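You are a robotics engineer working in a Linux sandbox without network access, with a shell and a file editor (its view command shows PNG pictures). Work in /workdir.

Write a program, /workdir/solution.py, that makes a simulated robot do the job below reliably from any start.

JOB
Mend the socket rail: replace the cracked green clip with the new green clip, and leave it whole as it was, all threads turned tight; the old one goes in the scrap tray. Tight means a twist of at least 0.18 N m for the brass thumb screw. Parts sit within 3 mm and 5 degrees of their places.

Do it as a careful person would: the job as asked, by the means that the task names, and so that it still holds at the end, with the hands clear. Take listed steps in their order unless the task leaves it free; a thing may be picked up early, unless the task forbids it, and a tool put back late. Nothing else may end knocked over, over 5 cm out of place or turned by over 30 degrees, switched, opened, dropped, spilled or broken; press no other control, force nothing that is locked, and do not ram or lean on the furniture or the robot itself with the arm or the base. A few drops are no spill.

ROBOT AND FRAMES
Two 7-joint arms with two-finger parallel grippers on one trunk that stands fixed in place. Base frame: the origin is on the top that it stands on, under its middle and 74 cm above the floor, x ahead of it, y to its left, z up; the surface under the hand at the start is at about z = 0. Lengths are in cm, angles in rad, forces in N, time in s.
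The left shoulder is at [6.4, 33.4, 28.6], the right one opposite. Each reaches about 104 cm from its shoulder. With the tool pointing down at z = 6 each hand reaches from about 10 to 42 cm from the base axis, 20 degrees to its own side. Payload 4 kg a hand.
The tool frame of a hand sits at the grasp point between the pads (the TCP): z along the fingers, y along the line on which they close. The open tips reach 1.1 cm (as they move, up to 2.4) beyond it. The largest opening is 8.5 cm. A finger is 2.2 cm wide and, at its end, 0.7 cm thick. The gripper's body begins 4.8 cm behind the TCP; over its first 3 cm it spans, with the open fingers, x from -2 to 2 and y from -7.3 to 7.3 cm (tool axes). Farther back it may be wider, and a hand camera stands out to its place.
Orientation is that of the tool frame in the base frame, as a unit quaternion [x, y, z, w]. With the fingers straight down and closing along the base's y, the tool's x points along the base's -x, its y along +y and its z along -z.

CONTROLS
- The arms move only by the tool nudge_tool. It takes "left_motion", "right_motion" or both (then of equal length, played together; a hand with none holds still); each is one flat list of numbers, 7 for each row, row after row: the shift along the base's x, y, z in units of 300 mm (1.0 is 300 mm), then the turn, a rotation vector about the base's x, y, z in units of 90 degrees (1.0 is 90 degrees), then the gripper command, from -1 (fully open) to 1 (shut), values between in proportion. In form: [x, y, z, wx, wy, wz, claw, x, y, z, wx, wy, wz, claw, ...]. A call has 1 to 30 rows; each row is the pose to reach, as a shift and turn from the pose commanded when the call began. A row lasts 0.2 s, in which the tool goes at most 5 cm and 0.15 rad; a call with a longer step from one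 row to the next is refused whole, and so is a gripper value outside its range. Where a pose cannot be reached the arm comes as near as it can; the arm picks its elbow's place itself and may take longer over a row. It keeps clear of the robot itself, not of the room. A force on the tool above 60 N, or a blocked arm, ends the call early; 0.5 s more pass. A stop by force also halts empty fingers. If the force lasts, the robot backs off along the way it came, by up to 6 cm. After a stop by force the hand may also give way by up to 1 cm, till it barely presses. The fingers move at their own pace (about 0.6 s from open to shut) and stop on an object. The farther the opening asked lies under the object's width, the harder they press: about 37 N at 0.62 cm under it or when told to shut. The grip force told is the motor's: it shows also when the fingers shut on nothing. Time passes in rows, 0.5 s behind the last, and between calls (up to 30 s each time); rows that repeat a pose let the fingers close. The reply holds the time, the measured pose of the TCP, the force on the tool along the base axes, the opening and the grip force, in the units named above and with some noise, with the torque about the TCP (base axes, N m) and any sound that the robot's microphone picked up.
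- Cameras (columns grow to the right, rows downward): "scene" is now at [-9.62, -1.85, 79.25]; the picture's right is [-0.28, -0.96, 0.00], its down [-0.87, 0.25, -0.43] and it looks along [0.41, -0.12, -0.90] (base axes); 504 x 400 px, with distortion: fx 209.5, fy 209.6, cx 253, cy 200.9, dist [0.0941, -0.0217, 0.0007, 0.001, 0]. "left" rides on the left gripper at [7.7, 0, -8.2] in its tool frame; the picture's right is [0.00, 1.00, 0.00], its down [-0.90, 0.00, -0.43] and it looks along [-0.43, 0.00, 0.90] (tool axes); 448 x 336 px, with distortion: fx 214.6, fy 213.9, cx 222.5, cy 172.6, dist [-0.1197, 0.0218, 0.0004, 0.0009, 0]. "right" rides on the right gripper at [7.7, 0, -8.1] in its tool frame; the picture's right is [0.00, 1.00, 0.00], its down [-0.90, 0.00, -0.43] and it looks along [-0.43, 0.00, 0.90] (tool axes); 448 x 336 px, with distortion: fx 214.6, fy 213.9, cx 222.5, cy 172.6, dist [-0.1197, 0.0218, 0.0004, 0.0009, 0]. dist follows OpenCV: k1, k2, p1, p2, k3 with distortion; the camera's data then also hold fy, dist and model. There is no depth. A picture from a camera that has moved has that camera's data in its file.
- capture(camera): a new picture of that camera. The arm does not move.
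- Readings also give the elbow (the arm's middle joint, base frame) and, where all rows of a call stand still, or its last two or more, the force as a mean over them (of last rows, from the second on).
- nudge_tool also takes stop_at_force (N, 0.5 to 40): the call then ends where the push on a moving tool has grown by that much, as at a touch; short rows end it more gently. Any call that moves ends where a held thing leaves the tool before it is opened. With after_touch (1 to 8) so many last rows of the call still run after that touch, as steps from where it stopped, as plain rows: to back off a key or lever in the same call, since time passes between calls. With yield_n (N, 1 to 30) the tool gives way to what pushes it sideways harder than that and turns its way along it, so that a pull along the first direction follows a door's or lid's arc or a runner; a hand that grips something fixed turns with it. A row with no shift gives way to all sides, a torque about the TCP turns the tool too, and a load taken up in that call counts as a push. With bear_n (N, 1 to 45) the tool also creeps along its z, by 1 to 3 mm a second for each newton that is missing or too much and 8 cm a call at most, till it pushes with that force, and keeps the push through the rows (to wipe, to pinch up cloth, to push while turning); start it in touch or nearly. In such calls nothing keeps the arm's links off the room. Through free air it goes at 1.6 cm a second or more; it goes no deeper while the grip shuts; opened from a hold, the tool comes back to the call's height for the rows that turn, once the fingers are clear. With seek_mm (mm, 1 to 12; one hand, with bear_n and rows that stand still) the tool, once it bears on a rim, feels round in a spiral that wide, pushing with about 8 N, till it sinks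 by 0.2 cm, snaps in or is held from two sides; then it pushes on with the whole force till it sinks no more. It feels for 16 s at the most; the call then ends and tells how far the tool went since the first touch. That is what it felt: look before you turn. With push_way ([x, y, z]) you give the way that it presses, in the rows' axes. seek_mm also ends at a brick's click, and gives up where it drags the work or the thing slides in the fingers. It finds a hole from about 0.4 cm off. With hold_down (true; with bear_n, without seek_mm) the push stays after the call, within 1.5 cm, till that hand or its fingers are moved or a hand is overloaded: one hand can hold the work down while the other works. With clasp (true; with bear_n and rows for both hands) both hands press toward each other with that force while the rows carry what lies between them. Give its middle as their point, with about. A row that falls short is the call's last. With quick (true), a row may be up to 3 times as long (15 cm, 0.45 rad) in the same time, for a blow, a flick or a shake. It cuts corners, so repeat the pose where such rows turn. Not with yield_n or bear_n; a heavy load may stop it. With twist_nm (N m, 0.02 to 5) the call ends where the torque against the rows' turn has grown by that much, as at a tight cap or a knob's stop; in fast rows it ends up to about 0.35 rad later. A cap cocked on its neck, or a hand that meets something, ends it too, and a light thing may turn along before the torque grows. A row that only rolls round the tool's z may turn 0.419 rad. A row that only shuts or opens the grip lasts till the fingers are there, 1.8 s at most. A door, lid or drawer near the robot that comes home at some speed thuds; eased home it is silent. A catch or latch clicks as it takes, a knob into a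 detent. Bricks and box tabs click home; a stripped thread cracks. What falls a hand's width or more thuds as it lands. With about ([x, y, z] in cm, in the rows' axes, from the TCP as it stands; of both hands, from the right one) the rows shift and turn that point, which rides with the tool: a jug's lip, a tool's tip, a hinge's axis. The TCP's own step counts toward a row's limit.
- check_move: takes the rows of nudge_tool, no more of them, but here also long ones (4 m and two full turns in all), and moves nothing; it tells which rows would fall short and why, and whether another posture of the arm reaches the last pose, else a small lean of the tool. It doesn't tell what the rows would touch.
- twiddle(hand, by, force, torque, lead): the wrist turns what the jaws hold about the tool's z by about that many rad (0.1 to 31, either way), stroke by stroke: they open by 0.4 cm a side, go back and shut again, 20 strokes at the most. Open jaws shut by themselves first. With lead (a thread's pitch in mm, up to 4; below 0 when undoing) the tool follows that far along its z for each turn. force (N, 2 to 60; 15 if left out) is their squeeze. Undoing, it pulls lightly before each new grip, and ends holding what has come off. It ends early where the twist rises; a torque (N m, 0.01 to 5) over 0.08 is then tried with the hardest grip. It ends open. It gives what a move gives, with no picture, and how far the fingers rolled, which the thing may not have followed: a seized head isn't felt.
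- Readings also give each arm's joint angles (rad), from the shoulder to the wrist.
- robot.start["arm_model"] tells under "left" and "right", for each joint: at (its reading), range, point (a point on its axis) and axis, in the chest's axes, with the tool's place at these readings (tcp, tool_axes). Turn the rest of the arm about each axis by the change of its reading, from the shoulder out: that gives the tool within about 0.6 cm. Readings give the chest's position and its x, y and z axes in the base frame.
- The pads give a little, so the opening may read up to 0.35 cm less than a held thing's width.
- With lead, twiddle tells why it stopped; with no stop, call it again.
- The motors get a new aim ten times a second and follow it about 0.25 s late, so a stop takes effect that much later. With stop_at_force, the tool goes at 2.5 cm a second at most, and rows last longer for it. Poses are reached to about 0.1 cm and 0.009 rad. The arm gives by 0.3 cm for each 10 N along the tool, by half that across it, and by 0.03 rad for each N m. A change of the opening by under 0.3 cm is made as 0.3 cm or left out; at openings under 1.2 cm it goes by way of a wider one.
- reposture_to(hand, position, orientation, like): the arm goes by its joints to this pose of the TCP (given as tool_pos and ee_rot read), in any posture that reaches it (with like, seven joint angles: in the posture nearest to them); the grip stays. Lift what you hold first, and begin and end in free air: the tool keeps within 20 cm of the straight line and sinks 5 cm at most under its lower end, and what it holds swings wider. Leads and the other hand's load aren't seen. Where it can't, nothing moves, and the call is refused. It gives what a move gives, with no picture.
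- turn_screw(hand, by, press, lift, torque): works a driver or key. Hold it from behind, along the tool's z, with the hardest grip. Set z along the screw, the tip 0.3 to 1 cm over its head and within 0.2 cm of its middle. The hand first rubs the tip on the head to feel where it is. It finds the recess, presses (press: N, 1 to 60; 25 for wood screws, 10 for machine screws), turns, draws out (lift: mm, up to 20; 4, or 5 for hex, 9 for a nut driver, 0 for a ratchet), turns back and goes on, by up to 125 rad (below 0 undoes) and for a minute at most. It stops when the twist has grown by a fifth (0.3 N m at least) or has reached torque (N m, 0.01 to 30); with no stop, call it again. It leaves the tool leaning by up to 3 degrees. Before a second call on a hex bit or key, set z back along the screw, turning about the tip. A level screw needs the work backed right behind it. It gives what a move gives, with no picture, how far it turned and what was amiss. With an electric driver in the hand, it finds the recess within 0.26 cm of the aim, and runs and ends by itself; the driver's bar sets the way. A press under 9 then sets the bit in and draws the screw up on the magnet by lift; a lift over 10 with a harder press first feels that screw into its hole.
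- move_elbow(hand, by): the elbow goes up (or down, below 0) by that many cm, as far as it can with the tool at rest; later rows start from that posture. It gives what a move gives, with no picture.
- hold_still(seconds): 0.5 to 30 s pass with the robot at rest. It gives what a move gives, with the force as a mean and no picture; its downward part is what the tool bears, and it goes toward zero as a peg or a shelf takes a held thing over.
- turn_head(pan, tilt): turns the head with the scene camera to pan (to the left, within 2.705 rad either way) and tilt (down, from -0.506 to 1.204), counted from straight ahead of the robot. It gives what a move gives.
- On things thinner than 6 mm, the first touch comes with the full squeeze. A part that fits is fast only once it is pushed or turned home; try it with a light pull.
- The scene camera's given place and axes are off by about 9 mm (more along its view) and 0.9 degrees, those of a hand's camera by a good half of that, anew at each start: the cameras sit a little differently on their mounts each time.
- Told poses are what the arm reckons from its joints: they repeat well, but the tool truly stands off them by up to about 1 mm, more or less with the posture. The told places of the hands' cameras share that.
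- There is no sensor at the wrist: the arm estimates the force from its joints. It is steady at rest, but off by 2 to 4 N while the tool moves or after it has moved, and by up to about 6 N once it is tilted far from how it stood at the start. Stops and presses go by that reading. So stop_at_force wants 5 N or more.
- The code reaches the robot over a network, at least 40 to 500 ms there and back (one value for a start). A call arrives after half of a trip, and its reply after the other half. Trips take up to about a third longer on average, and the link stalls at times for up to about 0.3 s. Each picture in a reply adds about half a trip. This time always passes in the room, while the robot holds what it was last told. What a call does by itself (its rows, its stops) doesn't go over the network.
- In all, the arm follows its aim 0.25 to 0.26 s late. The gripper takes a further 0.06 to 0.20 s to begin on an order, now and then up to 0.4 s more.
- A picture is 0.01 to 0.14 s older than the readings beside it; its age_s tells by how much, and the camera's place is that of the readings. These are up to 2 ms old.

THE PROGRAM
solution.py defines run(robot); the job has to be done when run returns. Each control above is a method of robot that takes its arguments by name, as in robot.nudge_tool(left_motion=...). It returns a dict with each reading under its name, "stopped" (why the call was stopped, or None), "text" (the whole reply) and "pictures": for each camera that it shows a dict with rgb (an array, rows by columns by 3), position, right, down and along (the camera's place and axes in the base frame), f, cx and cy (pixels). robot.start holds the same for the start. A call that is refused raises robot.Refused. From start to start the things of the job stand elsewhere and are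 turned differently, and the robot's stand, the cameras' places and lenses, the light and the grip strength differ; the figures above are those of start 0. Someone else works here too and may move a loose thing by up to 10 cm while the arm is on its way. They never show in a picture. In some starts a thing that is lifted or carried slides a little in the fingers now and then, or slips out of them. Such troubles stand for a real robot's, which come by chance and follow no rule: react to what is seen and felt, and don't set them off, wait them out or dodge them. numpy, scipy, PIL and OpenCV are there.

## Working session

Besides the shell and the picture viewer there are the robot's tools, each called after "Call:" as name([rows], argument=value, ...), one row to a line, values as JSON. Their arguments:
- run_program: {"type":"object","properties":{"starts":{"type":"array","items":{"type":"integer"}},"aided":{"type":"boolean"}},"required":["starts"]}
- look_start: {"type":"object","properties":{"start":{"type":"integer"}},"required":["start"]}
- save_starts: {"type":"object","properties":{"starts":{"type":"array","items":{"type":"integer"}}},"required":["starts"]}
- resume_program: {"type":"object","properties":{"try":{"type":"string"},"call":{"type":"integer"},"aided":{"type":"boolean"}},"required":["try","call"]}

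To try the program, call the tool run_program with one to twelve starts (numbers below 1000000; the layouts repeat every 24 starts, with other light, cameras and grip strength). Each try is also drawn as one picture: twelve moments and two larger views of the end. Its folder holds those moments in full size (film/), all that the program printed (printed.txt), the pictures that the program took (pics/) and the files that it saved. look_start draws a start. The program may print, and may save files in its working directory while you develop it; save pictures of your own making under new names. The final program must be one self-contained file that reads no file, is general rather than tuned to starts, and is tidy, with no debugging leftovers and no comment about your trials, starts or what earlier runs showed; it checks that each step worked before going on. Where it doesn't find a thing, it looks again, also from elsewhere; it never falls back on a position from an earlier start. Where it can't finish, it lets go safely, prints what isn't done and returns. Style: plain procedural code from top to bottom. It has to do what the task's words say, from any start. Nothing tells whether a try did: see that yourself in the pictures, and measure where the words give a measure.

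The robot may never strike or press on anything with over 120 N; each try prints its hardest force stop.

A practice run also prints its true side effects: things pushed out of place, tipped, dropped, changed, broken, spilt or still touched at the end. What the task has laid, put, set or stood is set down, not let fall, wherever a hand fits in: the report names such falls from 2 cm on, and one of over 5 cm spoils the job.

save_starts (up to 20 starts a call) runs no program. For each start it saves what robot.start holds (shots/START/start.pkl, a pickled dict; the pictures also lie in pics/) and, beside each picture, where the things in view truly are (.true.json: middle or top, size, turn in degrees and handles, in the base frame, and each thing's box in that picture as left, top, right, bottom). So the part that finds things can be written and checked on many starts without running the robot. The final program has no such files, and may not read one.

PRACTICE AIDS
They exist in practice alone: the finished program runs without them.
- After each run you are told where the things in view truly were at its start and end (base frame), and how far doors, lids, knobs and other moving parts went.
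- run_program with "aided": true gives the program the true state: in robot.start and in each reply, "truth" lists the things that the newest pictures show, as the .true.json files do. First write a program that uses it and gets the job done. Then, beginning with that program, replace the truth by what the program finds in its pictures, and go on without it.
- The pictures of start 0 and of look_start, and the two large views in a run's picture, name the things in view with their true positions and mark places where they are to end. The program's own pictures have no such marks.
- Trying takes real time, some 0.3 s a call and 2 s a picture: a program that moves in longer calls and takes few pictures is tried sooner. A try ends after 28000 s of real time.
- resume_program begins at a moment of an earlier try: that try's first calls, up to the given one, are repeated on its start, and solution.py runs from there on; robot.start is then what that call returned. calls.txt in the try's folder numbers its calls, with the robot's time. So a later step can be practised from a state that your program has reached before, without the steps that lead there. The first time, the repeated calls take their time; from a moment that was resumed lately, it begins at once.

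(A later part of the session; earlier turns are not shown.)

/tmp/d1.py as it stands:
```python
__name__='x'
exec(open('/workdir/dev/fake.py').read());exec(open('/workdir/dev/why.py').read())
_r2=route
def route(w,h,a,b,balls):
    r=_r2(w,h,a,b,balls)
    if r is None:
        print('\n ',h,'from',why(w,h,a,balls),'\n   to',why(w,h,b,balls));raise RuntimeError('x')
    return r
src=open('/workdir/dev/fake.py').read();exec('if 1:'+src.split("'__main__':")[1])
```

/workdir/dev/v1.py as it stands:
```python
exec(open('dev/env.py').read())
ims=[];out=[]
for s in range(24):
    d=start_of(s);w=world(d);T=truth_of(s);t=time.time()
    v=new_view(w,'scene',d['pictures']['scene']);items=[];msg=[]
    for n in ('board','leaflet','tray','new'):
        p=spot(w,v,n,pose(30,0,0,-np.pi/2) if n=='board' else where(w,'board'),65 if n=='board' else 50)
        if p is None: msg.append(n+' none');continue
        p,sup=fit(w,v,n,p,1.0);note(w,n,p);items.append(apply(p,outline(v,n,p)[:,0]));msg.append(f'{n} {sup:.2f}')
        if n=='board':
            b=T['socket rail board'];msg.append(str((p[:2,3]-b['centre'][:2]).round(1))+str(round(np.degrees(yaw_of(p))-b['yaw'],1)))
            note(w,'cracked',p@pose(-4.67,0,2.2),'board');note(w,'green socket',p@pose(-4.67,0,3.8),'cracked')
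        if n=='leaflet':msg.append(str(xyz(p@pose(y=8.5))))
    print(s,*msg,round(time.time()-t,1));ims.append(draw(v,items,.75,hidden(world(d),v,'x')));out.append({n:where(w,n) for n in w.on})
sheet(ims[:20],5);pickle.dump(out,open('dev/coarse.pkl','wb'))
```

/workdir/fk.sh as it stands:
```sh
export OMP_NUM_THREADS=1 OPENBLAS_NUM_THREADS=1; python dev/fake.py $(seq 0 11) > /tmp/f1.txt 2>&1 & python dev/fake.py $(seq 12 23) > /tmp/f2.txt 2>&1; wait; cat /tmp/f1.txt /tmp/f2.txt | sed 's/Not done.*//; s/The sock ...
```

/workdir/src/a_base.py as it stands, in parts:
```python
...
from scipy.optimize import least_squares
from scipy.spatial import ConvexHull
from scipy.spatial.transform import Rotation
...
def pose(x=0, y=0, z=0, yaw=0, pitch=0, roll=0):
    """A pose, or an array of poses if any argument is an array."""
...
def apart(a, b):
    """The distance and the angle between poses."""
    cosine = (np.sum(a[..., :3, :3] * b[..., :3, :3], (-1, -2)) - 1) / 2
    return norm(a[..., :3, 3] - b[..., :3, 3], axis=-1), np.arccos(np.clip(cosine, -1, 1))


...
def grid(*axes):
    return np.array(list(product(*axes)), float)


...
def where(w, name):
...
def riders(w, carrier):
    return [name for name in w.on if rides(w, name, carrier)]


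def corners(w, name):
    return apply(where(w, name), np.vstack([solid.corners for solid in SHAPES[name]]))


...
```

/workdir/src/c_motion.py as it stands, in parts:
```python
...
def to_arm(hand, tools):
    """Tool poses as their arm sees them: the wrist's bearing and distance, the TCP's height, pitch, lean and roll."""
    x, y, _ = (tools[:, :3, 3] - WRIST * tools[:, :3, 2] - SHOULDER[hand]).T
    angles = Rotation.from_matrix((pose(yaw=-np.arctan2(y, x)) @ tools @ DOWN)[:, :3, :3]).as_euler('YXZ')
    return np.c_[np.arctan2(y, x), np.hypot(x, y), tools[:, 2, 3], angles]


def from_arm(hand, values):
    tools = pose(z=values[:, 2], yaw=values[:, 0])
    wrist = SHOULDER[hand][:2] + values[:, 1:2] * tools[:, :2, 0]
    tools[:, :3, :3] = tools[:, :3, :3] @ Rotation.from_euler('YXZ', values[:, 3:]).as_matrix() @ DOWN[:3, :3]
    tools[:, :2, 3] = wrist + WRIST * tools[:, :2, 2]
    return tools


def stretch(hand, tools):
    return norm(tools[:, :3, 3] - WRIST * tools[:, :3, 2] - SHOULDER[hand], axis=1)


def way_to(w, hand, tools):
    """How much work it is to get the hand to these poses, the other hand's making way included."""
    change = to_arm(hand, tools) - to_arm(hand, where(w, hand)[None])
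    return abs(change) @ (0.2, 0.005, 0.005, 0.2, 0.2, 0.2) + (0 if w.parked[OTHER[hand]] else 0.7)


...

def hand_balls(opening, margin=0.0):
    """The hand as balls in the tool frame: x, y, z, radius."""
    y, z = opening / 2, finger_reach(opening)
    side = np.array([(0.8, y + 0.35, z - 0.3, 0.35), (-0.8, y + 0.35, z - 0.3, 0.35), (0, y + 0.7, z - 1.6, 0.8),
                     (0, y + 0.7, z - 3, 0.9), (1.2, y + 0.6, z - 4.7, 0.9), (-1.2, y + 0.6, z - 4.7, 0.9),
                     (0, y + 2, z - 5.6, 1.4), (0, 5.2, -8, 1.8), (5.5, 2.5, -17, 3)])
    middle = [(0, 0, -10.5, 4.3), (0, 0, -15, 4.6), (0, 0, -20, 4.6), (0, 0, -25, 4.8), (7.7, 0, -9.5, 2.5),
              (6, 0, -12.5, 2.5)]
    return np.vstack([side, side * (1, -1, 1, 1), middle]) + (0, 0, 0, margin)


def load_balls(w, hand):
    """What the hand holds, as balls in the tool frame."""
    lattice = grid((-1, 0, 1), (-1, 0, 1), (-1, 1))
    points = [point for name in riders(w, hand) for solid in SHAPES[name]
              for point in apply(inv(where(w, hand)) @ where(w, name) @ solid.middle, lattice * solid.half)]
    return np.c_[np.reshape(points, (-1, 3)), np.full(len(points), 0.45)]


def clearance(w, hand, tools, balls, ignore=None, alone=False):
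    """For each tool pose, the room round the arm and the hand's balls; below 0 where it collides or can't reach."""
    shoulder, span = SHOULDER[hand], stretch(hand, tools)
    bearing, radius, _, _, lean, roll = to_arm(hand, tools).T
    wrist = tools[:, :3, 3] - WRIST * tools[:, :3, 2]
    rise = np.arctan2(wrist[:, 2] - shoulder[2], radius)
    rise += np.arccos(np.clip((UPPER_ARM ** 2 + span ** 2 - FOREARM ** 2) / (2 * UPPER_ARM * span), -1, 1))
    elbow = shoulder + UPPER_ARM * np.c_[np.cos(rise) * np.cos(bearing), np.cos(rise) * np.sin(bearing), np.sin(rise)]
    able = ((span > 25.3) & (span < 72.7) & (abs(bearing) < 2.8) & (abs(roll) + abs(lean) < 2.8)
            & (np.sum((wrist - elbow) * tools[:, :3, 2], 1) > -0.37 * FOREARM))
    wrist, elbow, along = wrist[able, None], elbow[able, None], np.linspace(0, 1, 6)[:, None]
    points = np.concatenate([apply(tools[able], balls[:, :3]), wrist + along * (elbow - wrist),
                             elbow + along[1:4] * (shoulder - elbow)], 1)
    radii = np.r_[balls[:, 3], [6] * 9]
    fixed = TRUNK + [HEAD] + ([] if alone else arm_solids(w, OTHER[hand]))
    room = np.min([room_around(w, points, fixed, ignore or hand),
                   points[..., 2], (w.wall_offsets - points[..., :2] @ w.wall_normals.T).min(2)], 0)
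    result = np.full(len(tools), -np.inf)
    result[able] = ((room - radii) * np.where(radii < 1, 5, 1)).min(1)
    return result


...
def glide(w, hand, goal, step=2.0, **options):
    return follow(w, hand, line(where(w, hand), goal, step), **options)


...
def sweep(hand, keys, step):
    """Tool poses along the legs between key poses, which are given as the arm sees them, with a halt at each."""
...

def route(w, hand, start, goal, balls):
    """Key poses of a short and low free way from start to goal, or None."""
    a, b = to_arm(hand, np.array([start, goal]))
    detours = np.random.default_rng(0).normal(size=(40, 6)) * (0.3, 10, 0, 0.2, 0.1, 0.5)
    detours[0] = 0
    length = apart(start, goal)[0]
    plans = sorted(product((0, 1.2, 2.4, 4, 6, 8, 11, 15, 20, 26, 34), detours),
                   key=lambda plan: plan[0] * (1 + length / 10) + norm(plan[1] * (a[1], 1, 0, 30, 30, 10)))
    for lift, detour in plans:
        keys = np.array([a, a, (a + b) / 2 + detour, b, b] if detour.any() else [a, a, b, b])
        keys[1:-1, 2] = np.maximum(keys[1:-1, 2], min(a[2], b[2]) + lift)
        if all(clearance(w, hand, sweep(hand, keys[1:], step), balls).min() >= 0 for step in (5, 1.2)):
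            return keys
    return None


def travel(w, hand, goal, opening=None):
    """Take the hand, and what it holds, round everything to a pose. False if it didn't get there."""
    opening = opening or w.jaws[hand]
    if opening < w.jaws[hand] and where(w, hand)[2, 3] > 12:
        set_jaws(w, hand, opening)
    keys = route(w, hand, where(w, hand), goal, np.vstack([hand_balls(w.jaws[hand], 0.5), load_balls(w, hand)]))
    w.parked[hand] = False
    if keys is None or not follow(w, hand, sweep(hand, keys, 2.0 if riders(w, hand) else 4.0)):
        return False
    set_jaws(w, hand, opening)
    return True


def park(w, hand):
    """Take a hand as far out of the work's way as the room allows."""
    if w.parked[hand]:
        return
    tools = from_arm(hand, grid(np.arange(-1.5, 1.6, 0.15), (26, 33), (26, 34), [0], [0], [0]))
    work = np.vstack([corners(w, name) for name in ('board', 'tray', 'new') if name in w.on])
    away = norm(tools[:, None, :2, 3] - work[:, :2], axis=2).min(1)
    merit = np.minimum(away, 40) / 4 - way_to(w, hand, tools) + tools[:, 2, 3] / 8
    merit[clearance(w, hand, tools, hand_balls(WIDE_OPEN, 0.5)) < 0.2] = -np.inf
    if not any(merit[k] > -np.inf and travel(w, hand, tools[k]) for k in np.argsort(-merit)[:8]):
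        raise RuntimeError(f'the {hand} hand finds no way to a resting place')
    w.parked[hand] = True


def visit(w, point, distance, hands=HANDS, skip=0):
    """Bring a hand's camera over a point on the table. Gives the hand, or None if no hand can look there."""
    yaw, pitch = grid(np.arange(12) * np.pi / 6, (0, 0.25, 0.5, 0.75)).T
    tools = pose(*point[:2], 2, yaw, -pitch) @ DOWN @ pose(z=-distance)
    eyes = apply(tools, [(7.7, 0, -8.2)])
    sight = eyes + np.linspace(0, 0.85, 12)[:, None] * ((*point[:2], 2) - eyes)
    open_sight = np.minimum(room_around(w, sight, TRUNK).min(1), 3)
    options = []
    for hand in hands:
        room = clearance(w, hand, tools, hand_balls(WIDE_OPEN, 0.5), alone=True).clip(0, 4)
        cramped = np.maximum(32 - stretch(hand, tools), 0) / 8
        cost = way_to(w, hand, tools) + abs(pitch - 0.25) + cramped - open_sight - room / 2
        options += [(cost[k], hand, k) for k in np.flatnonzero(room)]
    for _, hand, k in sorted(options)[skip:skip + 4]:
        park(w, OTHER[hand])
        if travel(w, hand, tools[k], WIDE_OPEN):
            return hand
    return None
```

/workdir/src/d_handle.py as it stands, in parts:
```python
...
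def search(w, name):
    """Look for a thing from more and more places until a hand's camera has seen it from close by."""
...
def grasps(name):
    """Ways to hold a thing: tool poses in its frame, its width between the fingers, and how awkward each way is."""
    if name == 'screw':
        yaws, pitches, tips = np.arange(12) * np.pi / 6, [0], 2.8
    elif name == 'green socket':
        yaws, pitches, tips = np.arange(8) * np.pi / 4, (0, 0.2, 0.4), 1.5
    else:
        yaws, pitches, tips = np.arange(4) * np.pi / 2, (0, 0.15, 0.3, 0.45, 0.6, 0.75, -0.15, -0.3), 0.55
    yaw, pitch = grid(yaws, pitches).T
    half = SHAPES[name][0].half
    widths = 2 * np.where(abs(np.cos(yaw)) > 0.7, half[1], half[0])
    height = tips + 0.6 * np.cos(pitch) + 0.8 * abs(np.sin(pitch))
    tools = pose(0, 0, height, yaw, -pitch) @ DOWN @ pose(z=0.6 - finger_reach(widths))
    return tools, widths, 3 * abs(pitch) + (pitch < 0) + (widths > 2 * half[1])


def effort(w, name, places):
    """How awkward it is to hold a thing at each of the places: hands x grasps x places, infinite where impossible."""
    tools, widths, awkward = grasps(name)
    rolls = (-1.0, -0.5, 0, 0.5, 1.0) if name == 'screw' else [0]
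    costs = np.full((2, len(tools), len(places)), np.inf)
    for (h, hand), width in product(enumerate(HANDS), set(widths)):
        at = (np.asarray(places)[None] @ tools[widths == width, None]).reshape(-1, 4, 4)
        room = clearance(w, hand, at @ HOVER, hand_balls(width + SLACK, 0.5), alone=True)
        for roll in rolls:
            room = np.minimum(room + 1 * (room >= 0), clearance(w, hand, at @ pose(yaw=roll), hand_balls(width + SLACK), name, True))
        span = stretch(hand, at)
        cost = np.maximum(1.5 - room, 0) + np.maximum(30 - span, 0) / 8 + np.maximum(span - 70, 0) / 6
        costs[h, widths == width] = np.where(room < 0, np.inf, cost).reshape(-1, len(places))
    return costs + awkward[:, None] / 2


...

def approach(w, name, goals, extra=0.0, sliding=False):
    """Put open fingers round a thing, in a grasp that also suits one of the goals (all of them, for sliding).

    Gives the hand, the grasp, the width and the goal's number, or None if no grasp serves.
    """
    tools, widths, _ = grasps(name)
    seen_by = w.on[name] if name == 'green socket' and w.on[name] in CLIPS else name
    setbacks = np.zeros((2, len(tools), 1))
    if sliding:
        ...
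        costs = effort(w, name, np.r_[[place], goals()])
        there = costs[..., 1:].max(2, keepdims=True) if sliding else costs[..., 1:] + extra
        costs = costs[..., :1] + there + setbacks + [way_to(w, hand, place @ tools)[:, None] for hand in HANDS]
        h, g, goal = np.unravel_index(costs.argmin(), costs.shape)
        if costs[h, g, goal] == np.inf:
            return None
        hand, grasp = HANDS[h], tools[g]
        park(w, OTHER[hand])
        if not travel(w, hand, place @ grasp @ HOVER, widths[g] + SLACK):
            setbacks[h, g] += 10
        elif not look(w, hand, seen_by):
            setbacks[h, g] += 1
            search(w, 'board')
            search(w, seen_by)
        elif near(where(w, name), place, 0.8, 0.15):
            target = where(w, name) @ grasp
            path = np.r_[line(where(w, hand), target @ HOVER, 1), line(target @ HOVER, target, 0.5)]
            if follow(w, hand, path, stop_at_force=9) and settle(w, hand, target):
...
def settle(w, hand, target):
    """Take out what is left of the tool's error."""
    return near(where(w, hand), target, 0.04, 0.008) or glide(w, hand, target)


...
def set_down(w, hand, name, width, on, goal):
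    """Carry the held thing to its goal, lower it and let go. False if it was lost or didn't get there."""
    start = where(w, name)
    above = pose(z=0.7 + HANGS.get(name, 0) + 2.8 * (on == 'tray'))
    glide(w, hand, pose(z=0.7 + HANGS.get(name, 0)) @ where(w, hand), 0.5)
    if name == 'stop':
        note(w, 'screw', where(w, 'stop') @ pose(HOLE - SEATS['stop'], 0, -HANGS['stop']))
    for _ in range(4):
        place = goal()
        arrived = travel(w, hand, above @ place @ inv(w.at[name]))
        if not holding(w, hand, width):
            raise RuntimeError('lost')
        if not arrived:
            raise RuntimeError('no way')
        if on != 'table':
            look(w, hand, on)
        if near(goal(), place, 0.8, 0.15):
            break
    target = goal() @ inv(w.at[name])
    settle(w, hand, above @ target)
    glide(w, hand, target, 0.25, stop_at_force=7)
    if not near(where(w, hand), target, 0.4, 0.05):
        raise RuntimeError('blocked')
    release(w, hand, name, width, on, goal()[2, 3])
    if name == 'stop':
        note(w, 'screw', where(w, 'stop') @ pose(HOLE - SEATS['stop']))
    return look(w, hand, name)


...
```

```bash
cd /workdir && cat > dev/ed.py <<'E'
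def sub(f,*pairs):
    f='/workdir/src/'+[n for n in __import__('os').listdir('/workdir/src') if n.startswith(f)][0];s=open(f).read()
    for a,b in zip(pairs[::2],pairs[1::2]):
        assert s.count(a)==1,(s.count(a),a);s=s.replace(a,b)
    open(f,'w').write(s)
def redef(f,name,text):
    import re
    f='/workdir/src/'+[n for n in __import__('os').listdir('/workdir/src') if n.startswith(f)][0];s=open(f).read()
    m=re.search(r'^def '+name+r'\(.*?(?=\n\n\n|\Z)',s,re.S|re.M);assert m,name
    rest=s[m.end():]
    s=s[:m.start()]+text.strip('\n')+(rest or '\n') if text else s[:m.start()-3]+(rest or '\n');open(f,'w').write(s)
E
python - <<'E'
exec(open('dev/ed.py').read())
sub('c','def hand_balls(opening, margin=0.0):','def hand_balls(opening):',' + (0, 0, 0, margin)','','np.full(len(points), 0.45)','np.zeros(len(points))',
"""    able = ((span > 25.3) & (span < 72.7) & (abs(bearing) < 2.8) & (abs(roll) + abs(lean) < 2.8)
            & (np.sum((wrist - elbow) * tools[:, :3, 2], 1) > -0.37 * FOREARM))
""","""    result = np.min([3 * (span - 24.6), 3 * (72.9 - span), 30 * (2.85 - abs(bearing)),
                     30 * (2.85 - abs(roll) - abs(lean)), np.sum((wrist - elbow) * tools[:, :3, 2], 1) + 12], 0)
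    able = result > -8
""","""    result = np.full(len(tools), -np.inf)
    result[able] = ((room - radii) * np.where(radii < 1, 5, 1)).min(1)
""","""    result[able] = np.minimum(result[able], (room - radii).min(1))
""",'hand_balls(w.jaws[hand], 0.5)','hand_balls(w.jaws[hand])',
"(0, 0.25, 0.5, 0.75)).T","(-0.5, -0.25, 0, 0.25, 0.5, 0.75)).T",
"room = clearance(w, hand, tools, hand_balls(WIDE_OPEN, 0.5), alone=True).clip(0, 4)","room = np.clip(clearance(w, hand, tools, hand_balls(WIDE_OPEN), alone=True) - 0.6, 0, 4)")
redef('c','route','''
def route(w, hand, start, goal, balls):
    """Key poses of a short and low free way from start to goal, or None."""
    ends = np.array([start, goal])
    a, b = to_arm(hand, ends)
    room = clearance(w, hand, ends, balls)
    if room[1] < -0.1:
        return None

    def free(tools):
        gone = norm(tools[:, None, :2, 3] - ends[:, :2, 3], axis=2)
        wanted = np.minimum((np.minimum(room / 2, room - 0.05) + 0.08 * gone).min(1), 0.6)
        return np.all(clearance(w, hand, tools, balls) >= wanted)

    chance = np.random.default_rng(0)
    detours = chance.normal(size=(90, 6)) * (0.25, 9, 0, 0.15, 0.1, 0.4)
    detours += chance.integers(-1, 2, (90, 6)) * (b - a) * (0.5, 0.5, 0, 0.5, 0.5, 0.5)
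    detours[0] = 0
    lift_cost = (1 + apart(start, goal)[0] / 10) * (3 if riders(w, hand) else 1)
    plans = sorted(product((0, 1.2, 2.4, 4, 6, 8, 11, 15, 20, 26, 34), detours),
                   key=lambda plan: plan[0] * lift_cost + norm(plan[1] * (a[1], 1, 0, 30, 30, 10)))
    for lift, detour in plans:
        keys = np.array([a, a, (a + b) / 2 + detour, b, b] if detour.any() else [a, a, b, b])
        keys[1:-1, 2] = np.maximum(keys[1:-1, 2], min(a[2], b[2]) + lift)
        if all(free(sweep(hand, keys[1:], step)) for step in (5, 1.2)):
            return keys
    return None
''')
redef('c','park','''
def park(w, hand):
    """Take a hand as far out of the other's way as the room allows."""
    if w.parked[hand]:
        return
    tools = from_arm(hand, grid(np.arange(-1.5, 1.6, 0.25), (22, 30), [34], [0], [0], [0]))
    work = np.vstack([corners(w, name)[:, :2] for name in ('board', 'tray', 'new') if name in w.on])
    swept = np.linspace(work, SHOULDER[OTHER[hand]][:2], 8).reshape(-1, 2)
    away = norm(tools[:, None, :2, 3] - swept, axis=2).min(1)
    room = clearance(w, hand, tools, hand_balls(WIDE_OPEN))
    merit = np.minimum(away, 32) / 4 + np.minimum(room, 3) / 4 - way_to(w, hand, tools)
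    if not any(room[k] > 0.6 and travel(w, hand, tools[k]) for k in np.argsort(-merit)):
        raise RuntimeError(f'the {hand} hand finds no way to a resting place')
    w.parked[hand] = True
''')
sub('d',"(0, 0.15, 0.3, 0.45, 0.6, 0.75, -0.15, -0.3)","np.arange(-4, 6) * 0.15",
"""        room = clearance(w, hand, at @ HOVER, hand_balls(width + SLACK, 0.5), alone=True)
        for roll in rolls:
            room = np.minimum(room + 1 * (room >= 0), clearance(w, hand, at @ pose(yaw=roll), hand_balls(width + SLACK), name, True))
        span = stretch(hand, at)
        cost = np.maximum(1.5 - room, 0) + np.maximum(30 - span, 0) / 8 + np.maximum(span - 70, 0) / 6
        costs[h, widths == width] = np.where(room < 0, np.inf, cost).reshape(-1, len(places))
""","""        balls, span = hand_balls(width + SLACK), stretch(hand, at)
        fingers, body = (np.min([clearance(w, hand, at @ move, balls[part], name, True) for move in moves], 0)
                         for part in (balls[:, 3] < 1, balls[:, 3] >= 1))
        cost = np.maximum([5 * (0.3 - fingers), 1.5 - body, (30 - span) / 8, (span - 70) / 6], 0).sum(0)
        costs[h, widths == width] = np.where(np.minimum(fingers, body) < 0, np.inf, cost).reshape(-1, len(places))
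""","rolls = (-1.0, -0.5, 0, 0.5, 1.0) if name == 'screw' else [0]","moves = [HOVER, *pose(yaw=np.linspace(-1, 1, 5) if name == 'screw' else [0])]")
E
python dev/v1.py | cut -c1-150; bash fk.sh
```

```text
0 board 1.00 [-1.6  0. ]-0.5 leaflet 0.62 [42.58, -3.27, 0.0, -45.83] tray 0.81 new 1.00 0.9
1 board 0.92 [0.4 0.1]-0.2 leaflet 0.49 [51.48, -10.44, 0.0, -48.24] tray none new 0.99 0.8
2 board 0.92 [1.8 0.8]0.9 leaflet 0.68 [45.47, -7.41, 0.0, -42.02] tray 0.95 new 1.00 0.7
3 board 0.95 [1.6 1.1]-0.2 leaflet 0.76 [49.89, 5.78, 0.0, -135.91] tray 0.81 new 0.97 0.7
4 board 0.95 [ 0.2 -1. ]-0.2 leaflet 0.75 [43.19, -12.75, 0.0, -50.34] tray 0.94 new 0.99 0.8
5 board 1.00 [-0.1 -0.3]0.5 leaflet 0.80 [48.52, 18.01, 0.0, -88.56] tray 0.80 new 1.00 0.7
6 board 0.99 [-2.5 -2.1]-0.4 leaflet 0.57 [49.06, -17.36, 0.0, -33.0] tray 0.94 new 1.00 0.7
7 board 1.00 [ 0.5 -0.1]0.6 leaflet 0.82 [50.04, -6.19, 0.0, -44.05] tray 0.94 new 1.00 0.7
8 board 0.96 [-0.4  1.7]-1.1 leaflet 0.76 [47.84, 10.59, 0.0, -98.03] tray none new none 0.5
9 board 0.96 [-1.5  0.8]-0.6 leaflet 0.75 [41.6, 5.07, 0.0, -136.56] tray 0.85 new 0.91 0.6
10 board 1.00 [ 0.4 -0. ]0.8 leaflet 0.57 [54.68, -12.12, 0.0, -35.72] tray 0.95 new 1.00 0.8
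11 board 1.00 [1.6 0.2]0.1 leaflet 0.64 [40.45, 3.97, 0.0, -46.05] tray 0.87 new 1.00 0.7
12 board 0.99 [ 0.3 -0.7]0.8 leaflet 0.55 [51.93, -7.72, 0.0, -46.75] tray none new 1.00 0.7
13 board 0.97 [0.3 0.6]0.3 leaflet 0.70 [45.29, 8.46, 0.0, -129.32] tray 0.75 new none 0.7
14 board 0.97 [0.6 2.1]0.4 leaflet 0.81 [50.66, 19.81, 0.0, -88.18] tray 0.69 new none 0.7
15 board 0.96 [ 1.  -0.5]0.4 leaflet 0.81 [49.88, -0.03, 0.0, -83.84] tray 0.71 new 1.00 0.6
16 board 0.96 [-0.3 -0.6]0.6 leaflet 0.64 [46.25, 8.09, 0.0, -119.92] tray 0.94 new none 0.7
17 board 1.00 [ 0.6 -1.3]0.1 leaflet 0.56 [44.14, -6.81, 0.0, -45.62] tray 0.92 new 1.00 0.8
18 board 0.98 [ 0.7 -1.4]-0.2 leaflet 0.86 [51.66, 15.49, 0.0, -91.64] tray 0.71 new none 0.8
19 board 1.00 [ 1.  -0.6]-0.1 leaflet 0.68 [36.49, -2.42, 0.0, -62.37] tray 0.90 new 0.99 1.0
20 board 0.90 [1.8 2.1]0.9 leaflet 0.63 [38.33, -4.54, 0.0, -25.63] tray 0.88 new 0.99 0.8
21 board 0.90 [-2.4 -0.2]0.6 leaflet 0.69 [45.06, -8.12, 0.0, -49.79] tray 0.90 new 1.00 0.8
22 board 0.92 [2.  0.4]-0.7 leaflet 0.66 [51.1, -10.19, 0.0, -40.42] tray 0.97 new 1.00 0.8
23 board 0.96 [ 1.1 -0.1]0.4 leaflet 0.50 [59.28, -17.19, 0.0, -40.38] tray 0.98 new 1.00 0.7
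0 	    sto:L0/0 (z4>15,9) blu:L0/0 ora:L0/0 cra:L0/0 new:L0/0 (z5>6,9) gre:L0/0 (z6>6,9) cra:L0/34 (z5>35,11) new:L0/0 (z3>10,0) new:L0/0 ora:L0/0 blu:L0/0 sto:L0/0 (z4>13,0) scr:L0/0 sim 349 cpu 3
1 	    sto:R180/0 (z4>18,9) blu:R180/0 ora:R180/0 cra:R180/0 new:L0/0 (z5>6,9) gre:L0/11 (z6>6,9) cra:R0/0 (z4>33,-7) new:R0/0 (z3>10,-0) new:R0/0 ora:R0/0 blu:R0/0 sto:R0/0 (z4>13,-0) scr:R0/0 sim 350 cpu 3
2 	    sto:R0/0 (z4>18,-9) blu:R0/0 ora:R0/0 cra:R180/17 new:L0/0 (z2>0,-9) gre:L0/11 (z6>-0,-9) cra:R0/0 (z5>31,-9) new:L0/9 (z5>10,-0) new:L0/17 ora:L0/17 blu:R0/0 sto:R0/0 (z4>13,-0) scr:R0/0 sim 364 cpu 3
3 	    sto:L180/0 (z4>18,-9) blu:L180/0 ora:L180/0 cra:L180/0 new:L180/0 (z1>3,-9) gre:L180/0 (z6>3,-9) cra:R180/0 (z4>24,-20) new:R180/0 (z5>10,0) new:R180/17 ora:R-180/9 blu:R-180/9 sto:R180/0 (z4>13,0) scr:R180/0 sim 333 cpu 2
4 	    NOROUTE-visit sto:L0/0 (z4>12,-9) blu:L0/0 ora:L0/0 cra:L0/0 new:L0/0 (z5>6,9) gre:L0/0 (z6>6,9) cra:R-180/17 (z5>46,-4) new:L0/0 (z5>10,0) new:L0/0 ora:L0/0 blu:L0/0 sto:L0/0 (z4>13,-0) scr:L0/0 sim 353 cpu 4
5 	    sto:R180/0 (z4>18,9) blu:R180/0 ora:R180/0 cra:R180/0 new:L180/-17 (z5>9,9) gre:L135/0 (z6>9,9) cra:L180/0 (z5>39,-3) new:L0/0 (z3>10,-0) new:R180/0 ora:R180/0 blu:R180/0 sto:R180/0 (z4>13,0) scr:R180/0 sim 382 cpu 4
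6 	    sto:R0/0 (z4>18,9) blu:R0/0 ora:R180/17 cra:L0/9 new:L0/0 (z3>6,9) gre:L0/11 (z6>6,9) cra:R0/0 (z4>34,-5) new:R0/0 (z5>10,-0) new:L0/9 ora:L0/17 blu:L0/26 sto:L0/17 (z4>13,0) scr:R30/0 sim 377 cpu 3
7 	    sto:R0/0 (z4>18,-9) blu:R0/0 ora:R0/0 cra:R0/0 new:L0/0 (z3>-0,9) gre:L0/11 (z6>-0,9) cra:R0/0 (z4>21,-25) new:R0/0 (z5>10,0) new:R0/0 ora:R0/0 blu:R0/0 sto:R0/0 (z4>13,0) scr:R0/0 sim 349 cpu 3
8 	    NOROUTE-approach NOROUTE-approach NOROUTE-approach NOROUTE-approach NOROUTE-approach NOROUTE-approach NOROUTE-approach NOROUTE-approach NOROUTE-approach NOROUTE-approach sto:R0/0 (z4>30,-9) blu:R180/9 ora:R180/17 cra:R180/26 new:L180/-34 (z1>3,-9) NOROUTE-approach NOROUTE-approach NOROUTE-app
9 	    sto:L180/0 (z4>9,-9) blu:L180/0 ora:L180/0 cra:L180/0 new:L180/0 (z1>0,-9) gre:L135/0 (z6>0,-9) cra:R180/0 (z5>31,-9) new:L180/0 (z5>10,0) new:L180/0 ora:L180/0 blu:L180/0 sto:L180/0 (z4>13,0) scr:L180/0 sim 334 cpu 3
10 	    sto:R0/0 (z4>18,9) blu:R0/0 ora:R0/0 cra:L0/9 new:L180/0 (z5>6,9) gre:L-45/11 (z6>6,9) cra:R0/0 (z4>29,-15) new:R0/0 (z5>10,0) new:R180/9 ora:R180/0 blu:R180/0 sto:R180/0 (z4>13,0) scr:R120/0 sim 372 cpu 3
11 	    sto:R0/0 (z4>18,9) blu:R0/0 ora:R0/0 cra:R0/0 new:L-90/17 (z2>6,-9) gre:L-135/0 (z6>6,-9) cra:R0/0 (z5>32,-1) new:L0/0 (z5>10,-0) new:L0/0 ora:L0/9 blu:L0/9 sto:L0/9 (z4>13,-0) scr:L0/0 sim 354 cpu 3
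12 	    sto:R180/0 (z4>18,9) blu:R180/17 ora:L0/17 cra:L0/9 new:L0/0 (z3>6,-9) gre:L0/11 (z6>6,-9) cra:R0/0 (z4>33,13) new:L0/9 (z5>10,-0) new:L0/9 ora:L0/17 blu:L0/26 sto:L0/26 (z4>13,-0) scr:R60/0 sim 362 cpu 3
13 	    sto:R180/0 (z4>15,-9) blu:R180/0 ora:R180/0 cra:R180/9 new:R180/17 (z1>6,-9) gre:R180/0 (z6>6,-9) cra:R180/0 (z5>29,-8) new:R180/0 (z5>10,-0) new:R180/9 ora:R180/0 blu:R180/0 sto:R180/0 (z4>13,-0) scr:R180/0 sim 328 cpu 2
14 	    sto:L0/0 (z4>18,9) blu:L0/0 ora:R180/0 cra:R180/0 new:L180/0 (z5>6,9) gre:L180/0 (z6>6,9) cra:L180/0 (z5>34,4) new:L0/0 (z3>10,0) new:R180/0 ora:R180/0 blu:R180/0 sto:R180/0 (z4>13,0) scr:R180/0 sim 385 cpu 4
15 	    sto:L0/0 (z4>18,9) blu:L0/0 ora:L0/0 cra:R180/0 new:R180/0 (z1>6,-9) gre:R180/0 (z6>6,-9) cra:L0/0 (z5>30,-4) new:L180/0 (z3>10,-0) new:L180/0 ora:L180/0 blu:L180/0 sto:L180/0 (z4>13,0) scr:L120/0 sim 355 cpu 3
16 	    sto:L180/0 (z4>30,9) blu:L180/0 ora:L180/0 cra:L180/0 new:L180/0 (z1>0,-9) gre:L135/0 (z6>-0,-9) cra:R180/0 (z4>29,-8) new:L180/0 (z3>10,-0) new:L180/0 ora:L180/0 blu:L180/0 sto:L180/0 (z4>13,-0) scr:L180/0 sim 337 cpu 3
17 	    sto:R0/0 (z4>18,-9) blu:R0/0 ora:L0/9 cra:L0/0 new:L0/0 (z2>6,9) gre:L0/0 (z6>6,9) cra:R0/0 (z4>27,-23) new:R0/0 (z5>10,0) new:L0/0 ora:L0/9 blu:L0/17 sto:R0/0 (z4>13,0) scr:R0/0 sim 364 cpu 3
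18 	    sto:R180/0 (z4>18,9) blu:R180/0 ora:R180/0 cra:R180/0 new:L0/9 (z3>6,9) gre:L-45/11 (z6>6,9) cra:L180/9 (z5>38,9) new:R180/0 (z3>10,0) new:R180/0 ora:R180/0 blu:R180/0 sto:R180/0 (z4>13,0) scr:R180/0 sim 401 cpu 4
19 	    sto:R0/0 (z4>18,9) blu:R0/-26 ora:R0/-26 cra:R0/-26 new:L0/0 (z2>9,9) gre:L-45/11 (z6>9,9) cra:R0/0 (z5>35,0) new:R0/0 (z3>10,0) new:R0/-26 ora:R0/-26 blu:R0/-17 sto:R0/0 (z4>13,0) scr:R0/0 sim 355 cpu 3
20 Stopped because no way. 	    sto:R0/0 (z4>18,9) blu:R0/-17 ora:R0/-17 NOROUTE-approach NOROUTE-approach cra:R0/-26 new:L180/0 NOROUTE-set_down sim 177 cpu 9
21 	    sto:R0/0 (z4>18,9) blu:R0/-17 ora:L0/9 cra:L0/0 new:L-90/0 (z2>6,9) gre:L-135/0 (z6>6,9) cra:R0/0 (z4>34,-11) new:R0/0 (z5>10,0) new:L0/0 ora:L0/9 blu:L0/17 sto:L0/9 (z4>13,-0) scr:R30/0 sim 386 cpu 3
22 Stopped because no way. 	    sto:R0/0 (z4>18,-9) blu:R0/0 ora:L0/9 cra:L0/9 new:L180/-9 NOROUTE-set_down sim 168 cpu 5
23 	    sto:R0/0 (z4>18,-9) blu:R0/0 ora:R0/0 cra:R0/0 new:R180/-34 (z12>9,9) gre:R135/0 (z6>9,9) cra:R180/0 (z5>35,-5) new:R0/0 (z3>10,-0) new:R0/0 ora:R0/0 blu:R0/0 sto:R0/0 (z4>13,0) scr:R0/0 sim 362 cpu 7
```

```bash
cd /workdir && sed -i "s/raise RuntimeError('x')/print('    other',to_arm(OTHER[h],where(w,OTHER[h])[None]).round(2));N.append(1);assert len(N)<5/; s/^_r2=route/_r2=route;N=[]/" /tmp/d1.py; for s in 8 20 22; do python /tmp/d1.py $s 2>/dev/null| grep -v Stopped; done; grep -A1 '^8' /tmp/f1.txt | sed 's/NOROUTE-approach/N/g'
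```

```text
8 
  right from arm [-1.25 22.   34.   -0.   -0.   -0.  ] span 42.5 bend 0.15 [(3.15, 'wall', 17), (3.83, 'trunk', 32), (15.3, 'head', 29)] 
   to arm [ 1.21 68.63 12.44 -0.   -0.    0.36] span 70.2 bend 0.14 [(3.83, 'trunk', 32), (4.56, 'blue socket', 9), (4.56, 'screw', 0)]
    other [[ 1.5 30.  34.  -0.  -0.   0. ]]

  right from arm [-1.25 22.   34.   -0.   -0.   -0.  ] span 42.5 bend 0.15 [(3.15, 'wall', 17), (3.83, 'trunk', 32), (15.3, 'head', 29)] 
   to arm [ 1.21 68.63 12.44  0.    0.   -0.17] span 70.2 bend 0.14 [(3.8, 'blue socket', 9), (3.83, 'trunk', 32), (4.49, 'screw', 1)]
    other [[ 1.5 30.  34.  -0.  -0.   0. ]]

  right from arm [-1.25 22.   34.   -0.   -0.   -0.  ] span 42.5 bend 0.15 [(3.15, 'wall', 17), (3.83, 'trunk', 32), (15.3, 'head', 29)] 
   to arm [ 1.21 68.63 12.44  0.   -0.   -0.69] span 70.2 bend 0.14 [(3.51, 'blue socket', 9), (3.83, 'trunk', 32), (4.49, 'screw', 0)]
    other [[ 1.5 30.  34.  -0.  -0.   0. ]]

  right from arm [-1.25 22.   34.   -0.   -0.   -0.  ] span 42.5 bend 0.15 [(3.15, 'wall', 17), (3.83, 'trunk', 32), (15.3, 'head', 29)] 
   to arm [ 1.21 68.63 12.44 -0.    0.    0.88] span 70.2 bend 0.14 [(3.8, 'blue socket', 0), (3.83, 'trunk', 32), (4.49, 'screw', 0)]
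    other [[ 1.5 30.  34.  -0.  -0.   0. ]]

  right from arm [-1.25 22.   34.   -0.   -0.   -0.  ] span 42.5 bend 0.15 [(3.15, 'wall', 17), (3.83, 'trunk', 32), (15.3, 'head', 29)] 
   to arm [ 1.21 68.63 12.44  0.    0.   -1.21] span 70.2 bend 0.14 [(3.55, 'blue socket', 9), (3.83, 'trunk', 32), (4.56, 'screw', 0)]
    other [[ 1.5 30.  34.  -0.  -0.   0. ]]
20 
  left from arm [-0.75 30.   34.    0.   -0.   -0.  ] span 47.2 bend 0.18 [(2.36, 'wall', 29), (3.83, 'trunk', 32), (6.52, 'leaflet', 0)] 
   to arm [-1.41 58.86 10.76 -0.12  0.1   0.69] span 60.2 bend 0.58 [(-0.25, 'other', 24), (1.33, 'trunk', 20), (2.07, 'green socket', 10)]
    other [[-1.5 30.  34.   0.  -0.  -0. ]]

  left from arm [-0.75 30.   34.    0.   -0.   -0.  ] span 47.2 bend 0.18 [(2.36, 'wall', 29), (3.83, 'trunk', 32), (6.52, 'leaflet', 0)] 
   to arm [-1.47 54.66 10.61 -0.22  0.2   0.73] span 55.9 bend 0.74 [(0.04, 'other', 24), (0.7, 'trunk', 20), (1.95, 'yellow socket', 10)]
    other [[-1.5 30.  34.   0.  -0.  -0. ]]

  left from arm [-1.77 57.09  3.23  0.    0.   -1.79] span 57.4 bend 0.65 [(0.7, 'floor', 24), (1.13, 'trunk', 64), (2.35, 'other', 60)] 
   to arm [-1.15 68.13  3.23  0.    0.   -2.7 ] span 68.4 bend 0.35 [(0.7, 'floor', 24), (1.82, 'board', 11), (3.42, 'green socket', 16)]
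    other [[-1.5 30.  34.  -0.  -0.  -0. ]]
    sto:R0/0 (z4>18,9) blu:R0/-17 ora:R0/-17 NOROUTE-travel NOROUTE-travel cra:R0/-26 new:L180/0 NOROUTE-travel sim 177 cpu 9
22 
  left from arm [-1.73 56.26  3.33 -0.06  0.14 -1.97] span 56.5 bend 0.70 [(0.7, 'floor', 24), (1.13, 'trunk', 20), (1.2, 'other', 60)] 
   to arm [-1.09 59.2   3.33 -0.11  0.11 -2.37] span 59.4 bend 0.69 [(0.7, 'floor', 30), (1.84, 'board', 11), (3.03, 'leaflet', 40)]
    other [[-1.5 30.  34.   0.  -0.  -0. ]]
    sto:R0/0 (z4>18,-9) blu:R0/0 ora:L0/9 cra:L0/9 new:L180/-9 NOROUTE-travel sim 168 cpu 5
8 The socket rail is mended.
    N N N N N N N N N N sto:R0/0 (z4>30,-9) blu:R180/9 ora:R180/17 cra:R180/26 new:L180/-34 (z1>3,-9) N N N N N N N gre:R45/0 (z6>3,-9) cra:R180/9 (z9>53,-14) new:R180/0 (z5>10,0) new:R180/17 ora:R180/17 blu:R180/9 sto:R180/0 (z4>13,0) scr:R180/0 NOROUTE-<genexpr> sim 399 cpu 61
```

```bash
cd /workdir && python - <<'E'
exec(open('dev/ed.py').read())
sub('a','from scipy.spatial import ConvexHull','from scipy.sparse.csgraph import dijkstra\nfrom scipy.spatial import ConvexHull')
redef('c','route','''
def route(w, hand, start, goal, opening):
    """Key poses of a short and low free way from start to goal, or None. Legs are checked only as they are needed."""
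    ends = np.array([start, goal])
    a, b = to_arm(hand, ends)
    balls = np.vstack([hand_balls(opening), load_balls(w, hand)])
    margin, height_cost = (0.6, 0.3) if riders(w, hand) else (1.5, 0.01)
    room = clearance(w, hand, ends, balls)
    if room[1] < -0.1:
        return None

    def free(tools):
        gone = norm(tools[:, None, :2, 3] - ends[:, :2, 3], axis=2)
        wanted = (np.minimum(room / 2, room - 0.05) + gone * margin / 8).min(1)
        return clearance(w, hand, tools, balls) >= np.minimum(wanted, margin)

    chance = np.random.default_rng(0)
    keys = a + chance.random((500, 6)) * (b - a) + chance.normal(size=(500, 6)) * (0.25, 9, 0, 0.15, 0.1, 0.6)
    keys = np.r_[[a, b] * 11, keys * (1, 1, 0, 1, 1, 1)]
    lifts = np.resize(np.repeat((0, 1.2, 2.4, 4, 6, 8, 11, 15, 20, 26, 34), 2), len(keys))
    keys[:, 2] = np.maximum(keys[:, 2], min(a[2], b[2]) + lifts)
    keys = keys[free(from_arm(hand, keys)) & (keys[:, 1] > 15) & (abs(keys[:, 5]) < np.pi)]
    heights = keys[:, 2] - keys[:, 2].min()
    costs = norm((keys[:, None] - keys) * (40, 1, 1, 30, 30, 10), axis=2)
    costs = 5 + costs * (1 + height_cost * np.maximum(heights[:, None], heights))
    for _ in range(1500):
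        towards_goal = dijkstra(costs, indices=1, return_predecessors=True)[1]
        path = [0]
        while towards_goal[path[-1]] >= 0:
            path.append(towards_goal[path[-1]])
        blocked = [leg for leg in zip(path, path[1:]) if not free(sweep(hand, keys[[*leg]], 1.2)).all()]
        if not blocked:
            return keys[path] if len(path) > 1 else None
        for leg in blocked:
            costs[leg] = np.inf
            costs[[*leg]] += 1
    return None
''')
sub('c',"route(w, hand, where(w, hand), goal, np.vstack([hand_balls(w.jaws[hand]), load_balls(w, hand)]))","route(w, hand, where(w, hand), goal, w.told[hand + '_gripper_width'])")
sub('d',"""        if not travel(w, hand, place @ grasp @ HOVER, widths[g] + SLACK):
""","""        if name != 'screw' and not sliding and not can_carry(w, hand, name, grasp, widths[g], goals()[goal]):
            setbacks[h, g] += 3
        elif not travel(w, hand, place @ grasp @ HOVER, widths[g] + SLACK):
""","def approach(",'''def can_carry(w, hand, name, grasp, width, goal):
    held = SimpleNamespace(**vars(w) | {'on': w.on | {name: hand}, 'at': w.at | {name: inv(grasp)}})
    return route(held, hand, above(w, name, where(w, name)) @ grasp, above(w, name, goal) @ grasp, width) is not None


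def above(w, name, place):
    """Where a carried thing is just clear of a place."""
    in_tray = norm(place[:3, 3] - where(w, 'tray')[:3, 3]) < 5
    return pose(z=0.7 + HANGS.get(name, 0) + 2.8 * in_tray) @ place


def approach(''',"""    start = where(w, name)
    above = pose(z=0.7 + HANGS.get(name, 0) + 2.8 * (on == 'tray'))
    glide(w, hand, pose(z=0.7 + HANGS.get(name, 0)) @ where(w, hand), 0.5)
""","""    glide(w, hand, above(w, name, where(w, name)) @ inv(w.at[name]), 0.5)
""","above @ place @ inv(w.at[name])","above(w, name, place) @ inv(w.at[name])","settle(w, hand, above @ target)","settle(w, hand, above(w, name, goal()) @ inv(w.at[name]))")
E
bash fk.sh | sed 's/NOROUTE-/NR/g'
```

```text
Still running in the background as job /tmp/bash_jobs.1000/f679c49cafb9 (pid 2750).
```

```bash
cd /workdir && kill -- -$(cat /tmp/bash_jobs.1000/f679c49cafb9/pid); cat /tmp/f1.txt /tmp/f2.txt | cut -c1-300
```

```text
0 Stopped because the fingers do not get round the end stop. Not done: set the end stop aside; slide the clips off; fetch the new clip; move the socket to the new clip; scrap the cracked clip; slide the clips on; refit the end stop and tighten the screw; take the hands clear
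    NOROUTE-approach NOROUTE-approach NOROUTE-approach NOROUTE-approach NOROUTE-approach NOROUTE-approach NOROUTE-approach NOROUTE-approach NOROUTE-approach NOROUTE-approach sim 76 cpu 63
1 Stopped because the fingers do not get round the end stop. Not done: set the end stop aside; slide the clips off; fetch the new clip; move the socket to the new clip; scrap the cracked clip; slide the clips on; refit the end stop and tighten the screw; take the hands clear
    NOROUTE-approach NOROUTE-approach NOROUTE-approach NOROUTE-approach NOROUTE-approach NOROUTE-approach NOROUTE-approach NOROUTE-approach NOROUTE-approach NOROUTE-approach sim 65 cpu 61
2 Stopped because the fingers do not get round the end stop. Not done: set the end stop aside; slide the clips off; fetch the new clip; move the socket to the new clip; scrap the cracked clip; slide the clips on; refit the end stop and tighten the screw; take the hands clear
    NOROUTE-<genexpr> NOROUTE-visit NOROUTE-<genexpr> NOROUTE-approach NOROUTE-approach NOROUTE-approach NOROUTE-approach NOROUTE-approach NOROUTE-approach NOROUTE-approach NOROUTE-approach NOROUTE-approach NOROUTE-approach sim 61 cpu 84
3 Stopped because the fingers do not get round the end stop. Not done: set the end stop aside; slide the clips off; fetch the new clip; move the socket to the new clip; scrap the cracked clip; slide the clips on; refit the end stop and tighten the screw; take the hands clear
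    NOROUTE-approach NOROUTE-approach NOROUTE-approach NOROUTE-approach NOROUTE-approach NOROUTE-approach NOROUTE-approach NOROUTE-approach NOROUTE-approach NOROUTE-approach sim 62 cpu 72
4 Stopped because the fingers do not get round the thumb screw. Not done: undo the screw; set the end stop aside; slide the clips off; fetch the new clip; move the socket to the new clip; scrap the cracked clip; slide the clips on; refit the end stop and tighten the screw; take the hands clear
    NOROUTE-visit NOROUTE-approach NOROUTE-approach NOROUTE-approach NOROUTE-approach NOROUTE-approach NOROUTE-approach NOROUTE-approach NOROUTE-approach NOROUTE-approach NOROUTE-approach sim 41 cpu 59
5 Stopped because the fingers do not get round the end stop. Not done: set the end stop aside; slide the clips off; fetch the new clip; move the socket to the new clip; scrap the cracked clip; slide the clips on; refit the end stop and tighten the screw; take the hands clear
    NOROUTE-<genexpr> NOROUTE-<genexpr> NOROUTE-<genexpr> NOROUTE-<genexpr> NOROUTE-<genexpr> NOROUTE-<genexpr> NOROUTE-<genexpr> NOROUTE-<genexpr> NOROUTE-approach NOROUTE-approach NOROUTE-approach NOROUTE-approach NOROUTE-approach NOROUTE-<genexpr> NOROUTE-<genexpr> NOROUTE-approach NOROUTE-approa
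6 Stopped because the fingers do not get round the end stop. Not done: set the end stop aside; slide the clips off; fetch the new clip; move the socket to the new clip; scrap the cracked clip; slide the clips on; refit the end stop and tighten the screw; take the hands clear
    NOROUTE-<genexpr> NOROUTE-approach NOROUTE-approach NOROUTE-approach NOROUTE-approach NOROUTE-approach NOROUTE-approach NOROUTE-approach NOROUTE-approach NOROUTE-approach NOROUTE-approach sim 71 cpu 73
12 Stopped because the fingers do not get round the end stop. Not done: set the end stop aside; slide the clips off; fetch the new clip; move the socket to the new clip; scrap the cracked clip; slide the clips on; refit the end stop and tighten the screw; take the hands clear
    NOROUTE-approach NOROUTE-approach NOROUTE-approach NOROUTE-approach NOROUTE-approach NOROUTE-approach NOROUTE-approach NOROUTE-approach NOROUTE-approach NOROUTE-approach sim 67 cpu 69
13 Stopped because the fingers do not get round the end stop. Not done: set the end stop aside; slide the clips off; fetch the new clip; move the socket to the new clip; scrap the cracked clip; slide the clips on; refit the end stop and tighten the screw; take the hands clear
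    NOROUTE-approach NOROUTE-approach NOROUTE-approach NOROUTE-approach NOROUTE-approach NOROUTE-approach NOROUTE-approach NOROUTE-approach NOROUTE-approach NOROUTE-approach sim 63 cpu 50
14 Stopped because the fingers do not get round the end stop. Not done: set the end stop aside; slide the clips off; fetch the new clip; move the socket to the new clip; scrap the cracked clip; slide the clips on; refit the end stop and tighten the screw; take the hands clear
    NOROUTE-<genexpr> NOROUTE-<genexpr> NOROUTE-<genexpr> NOROUTE-<genexpr> NOROUTE-<genexpr> NOROUTE-<genexpr> NOROUTE-<genexpr> NOROUTE-visit NOROUTE-approach NOROUTE-approach NOROUTE-approach NOROUTE-approach NOROUTE-approach NOROUTE-approach NOROUTE-approach NOROUTE-approach NOROUTE-approach NOR
15 Stopped because the fingers do not get round the end stop. Not done: set the end stop aside; slide the clips off; fetch the new clip; move the socket to the new clip; scrap the cracked clip; slide the clips on; refit the end stop and tighten the screw; take the hands clear
    NOROUTE-visit NOROUTE-approach NOROUTE-approach NOROUTE-approach NOROUTE-approach NOROUTE-approach NOROUTE-approach NOROUTE-approach NOROUTE-approach NOROUTE-approach NOROUTE-approach sim 65 cpu 83
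16 Stopped because the fingers do not get round the end stop. Not done: set the end stop aside; slide the clips off; fetch the new clip; move the socket to the new clip; scrap the cracked clip; slide the clips on; refit the end stop and tighten the screw; take the hands clear
    NOROUTE-approach NOROUTE-approach NOROUTE-approach NOROUTE-approach NOROUTE-approach NOROUTE-approach NOROUTE-approach NOROUTE-approach NOROUTE-approach NOROUTE-approach sim 57 cpu 68
17 Stopped because the fingers do not get round the end stop. Not done: set the end stop aside; slide the clips off; fetch the new clip; move the socket to the new clip; scrap the cracked clip; slide the clips on; refit the end stop and tighten the screw; take the hands clear
    NOROUTE-visit NOROUTE-visit NOROUTE-visit NOROUTE-visit NOROUTE-approach NOROUTE-approach NOROUTE-approach NOROUTE-approach NOROUTE-approach NOROUTE-approach NOROUTE-approach NOROUTE-approach NOROUTE-approach NOROUTE-approach sim 68 cpu 92
```

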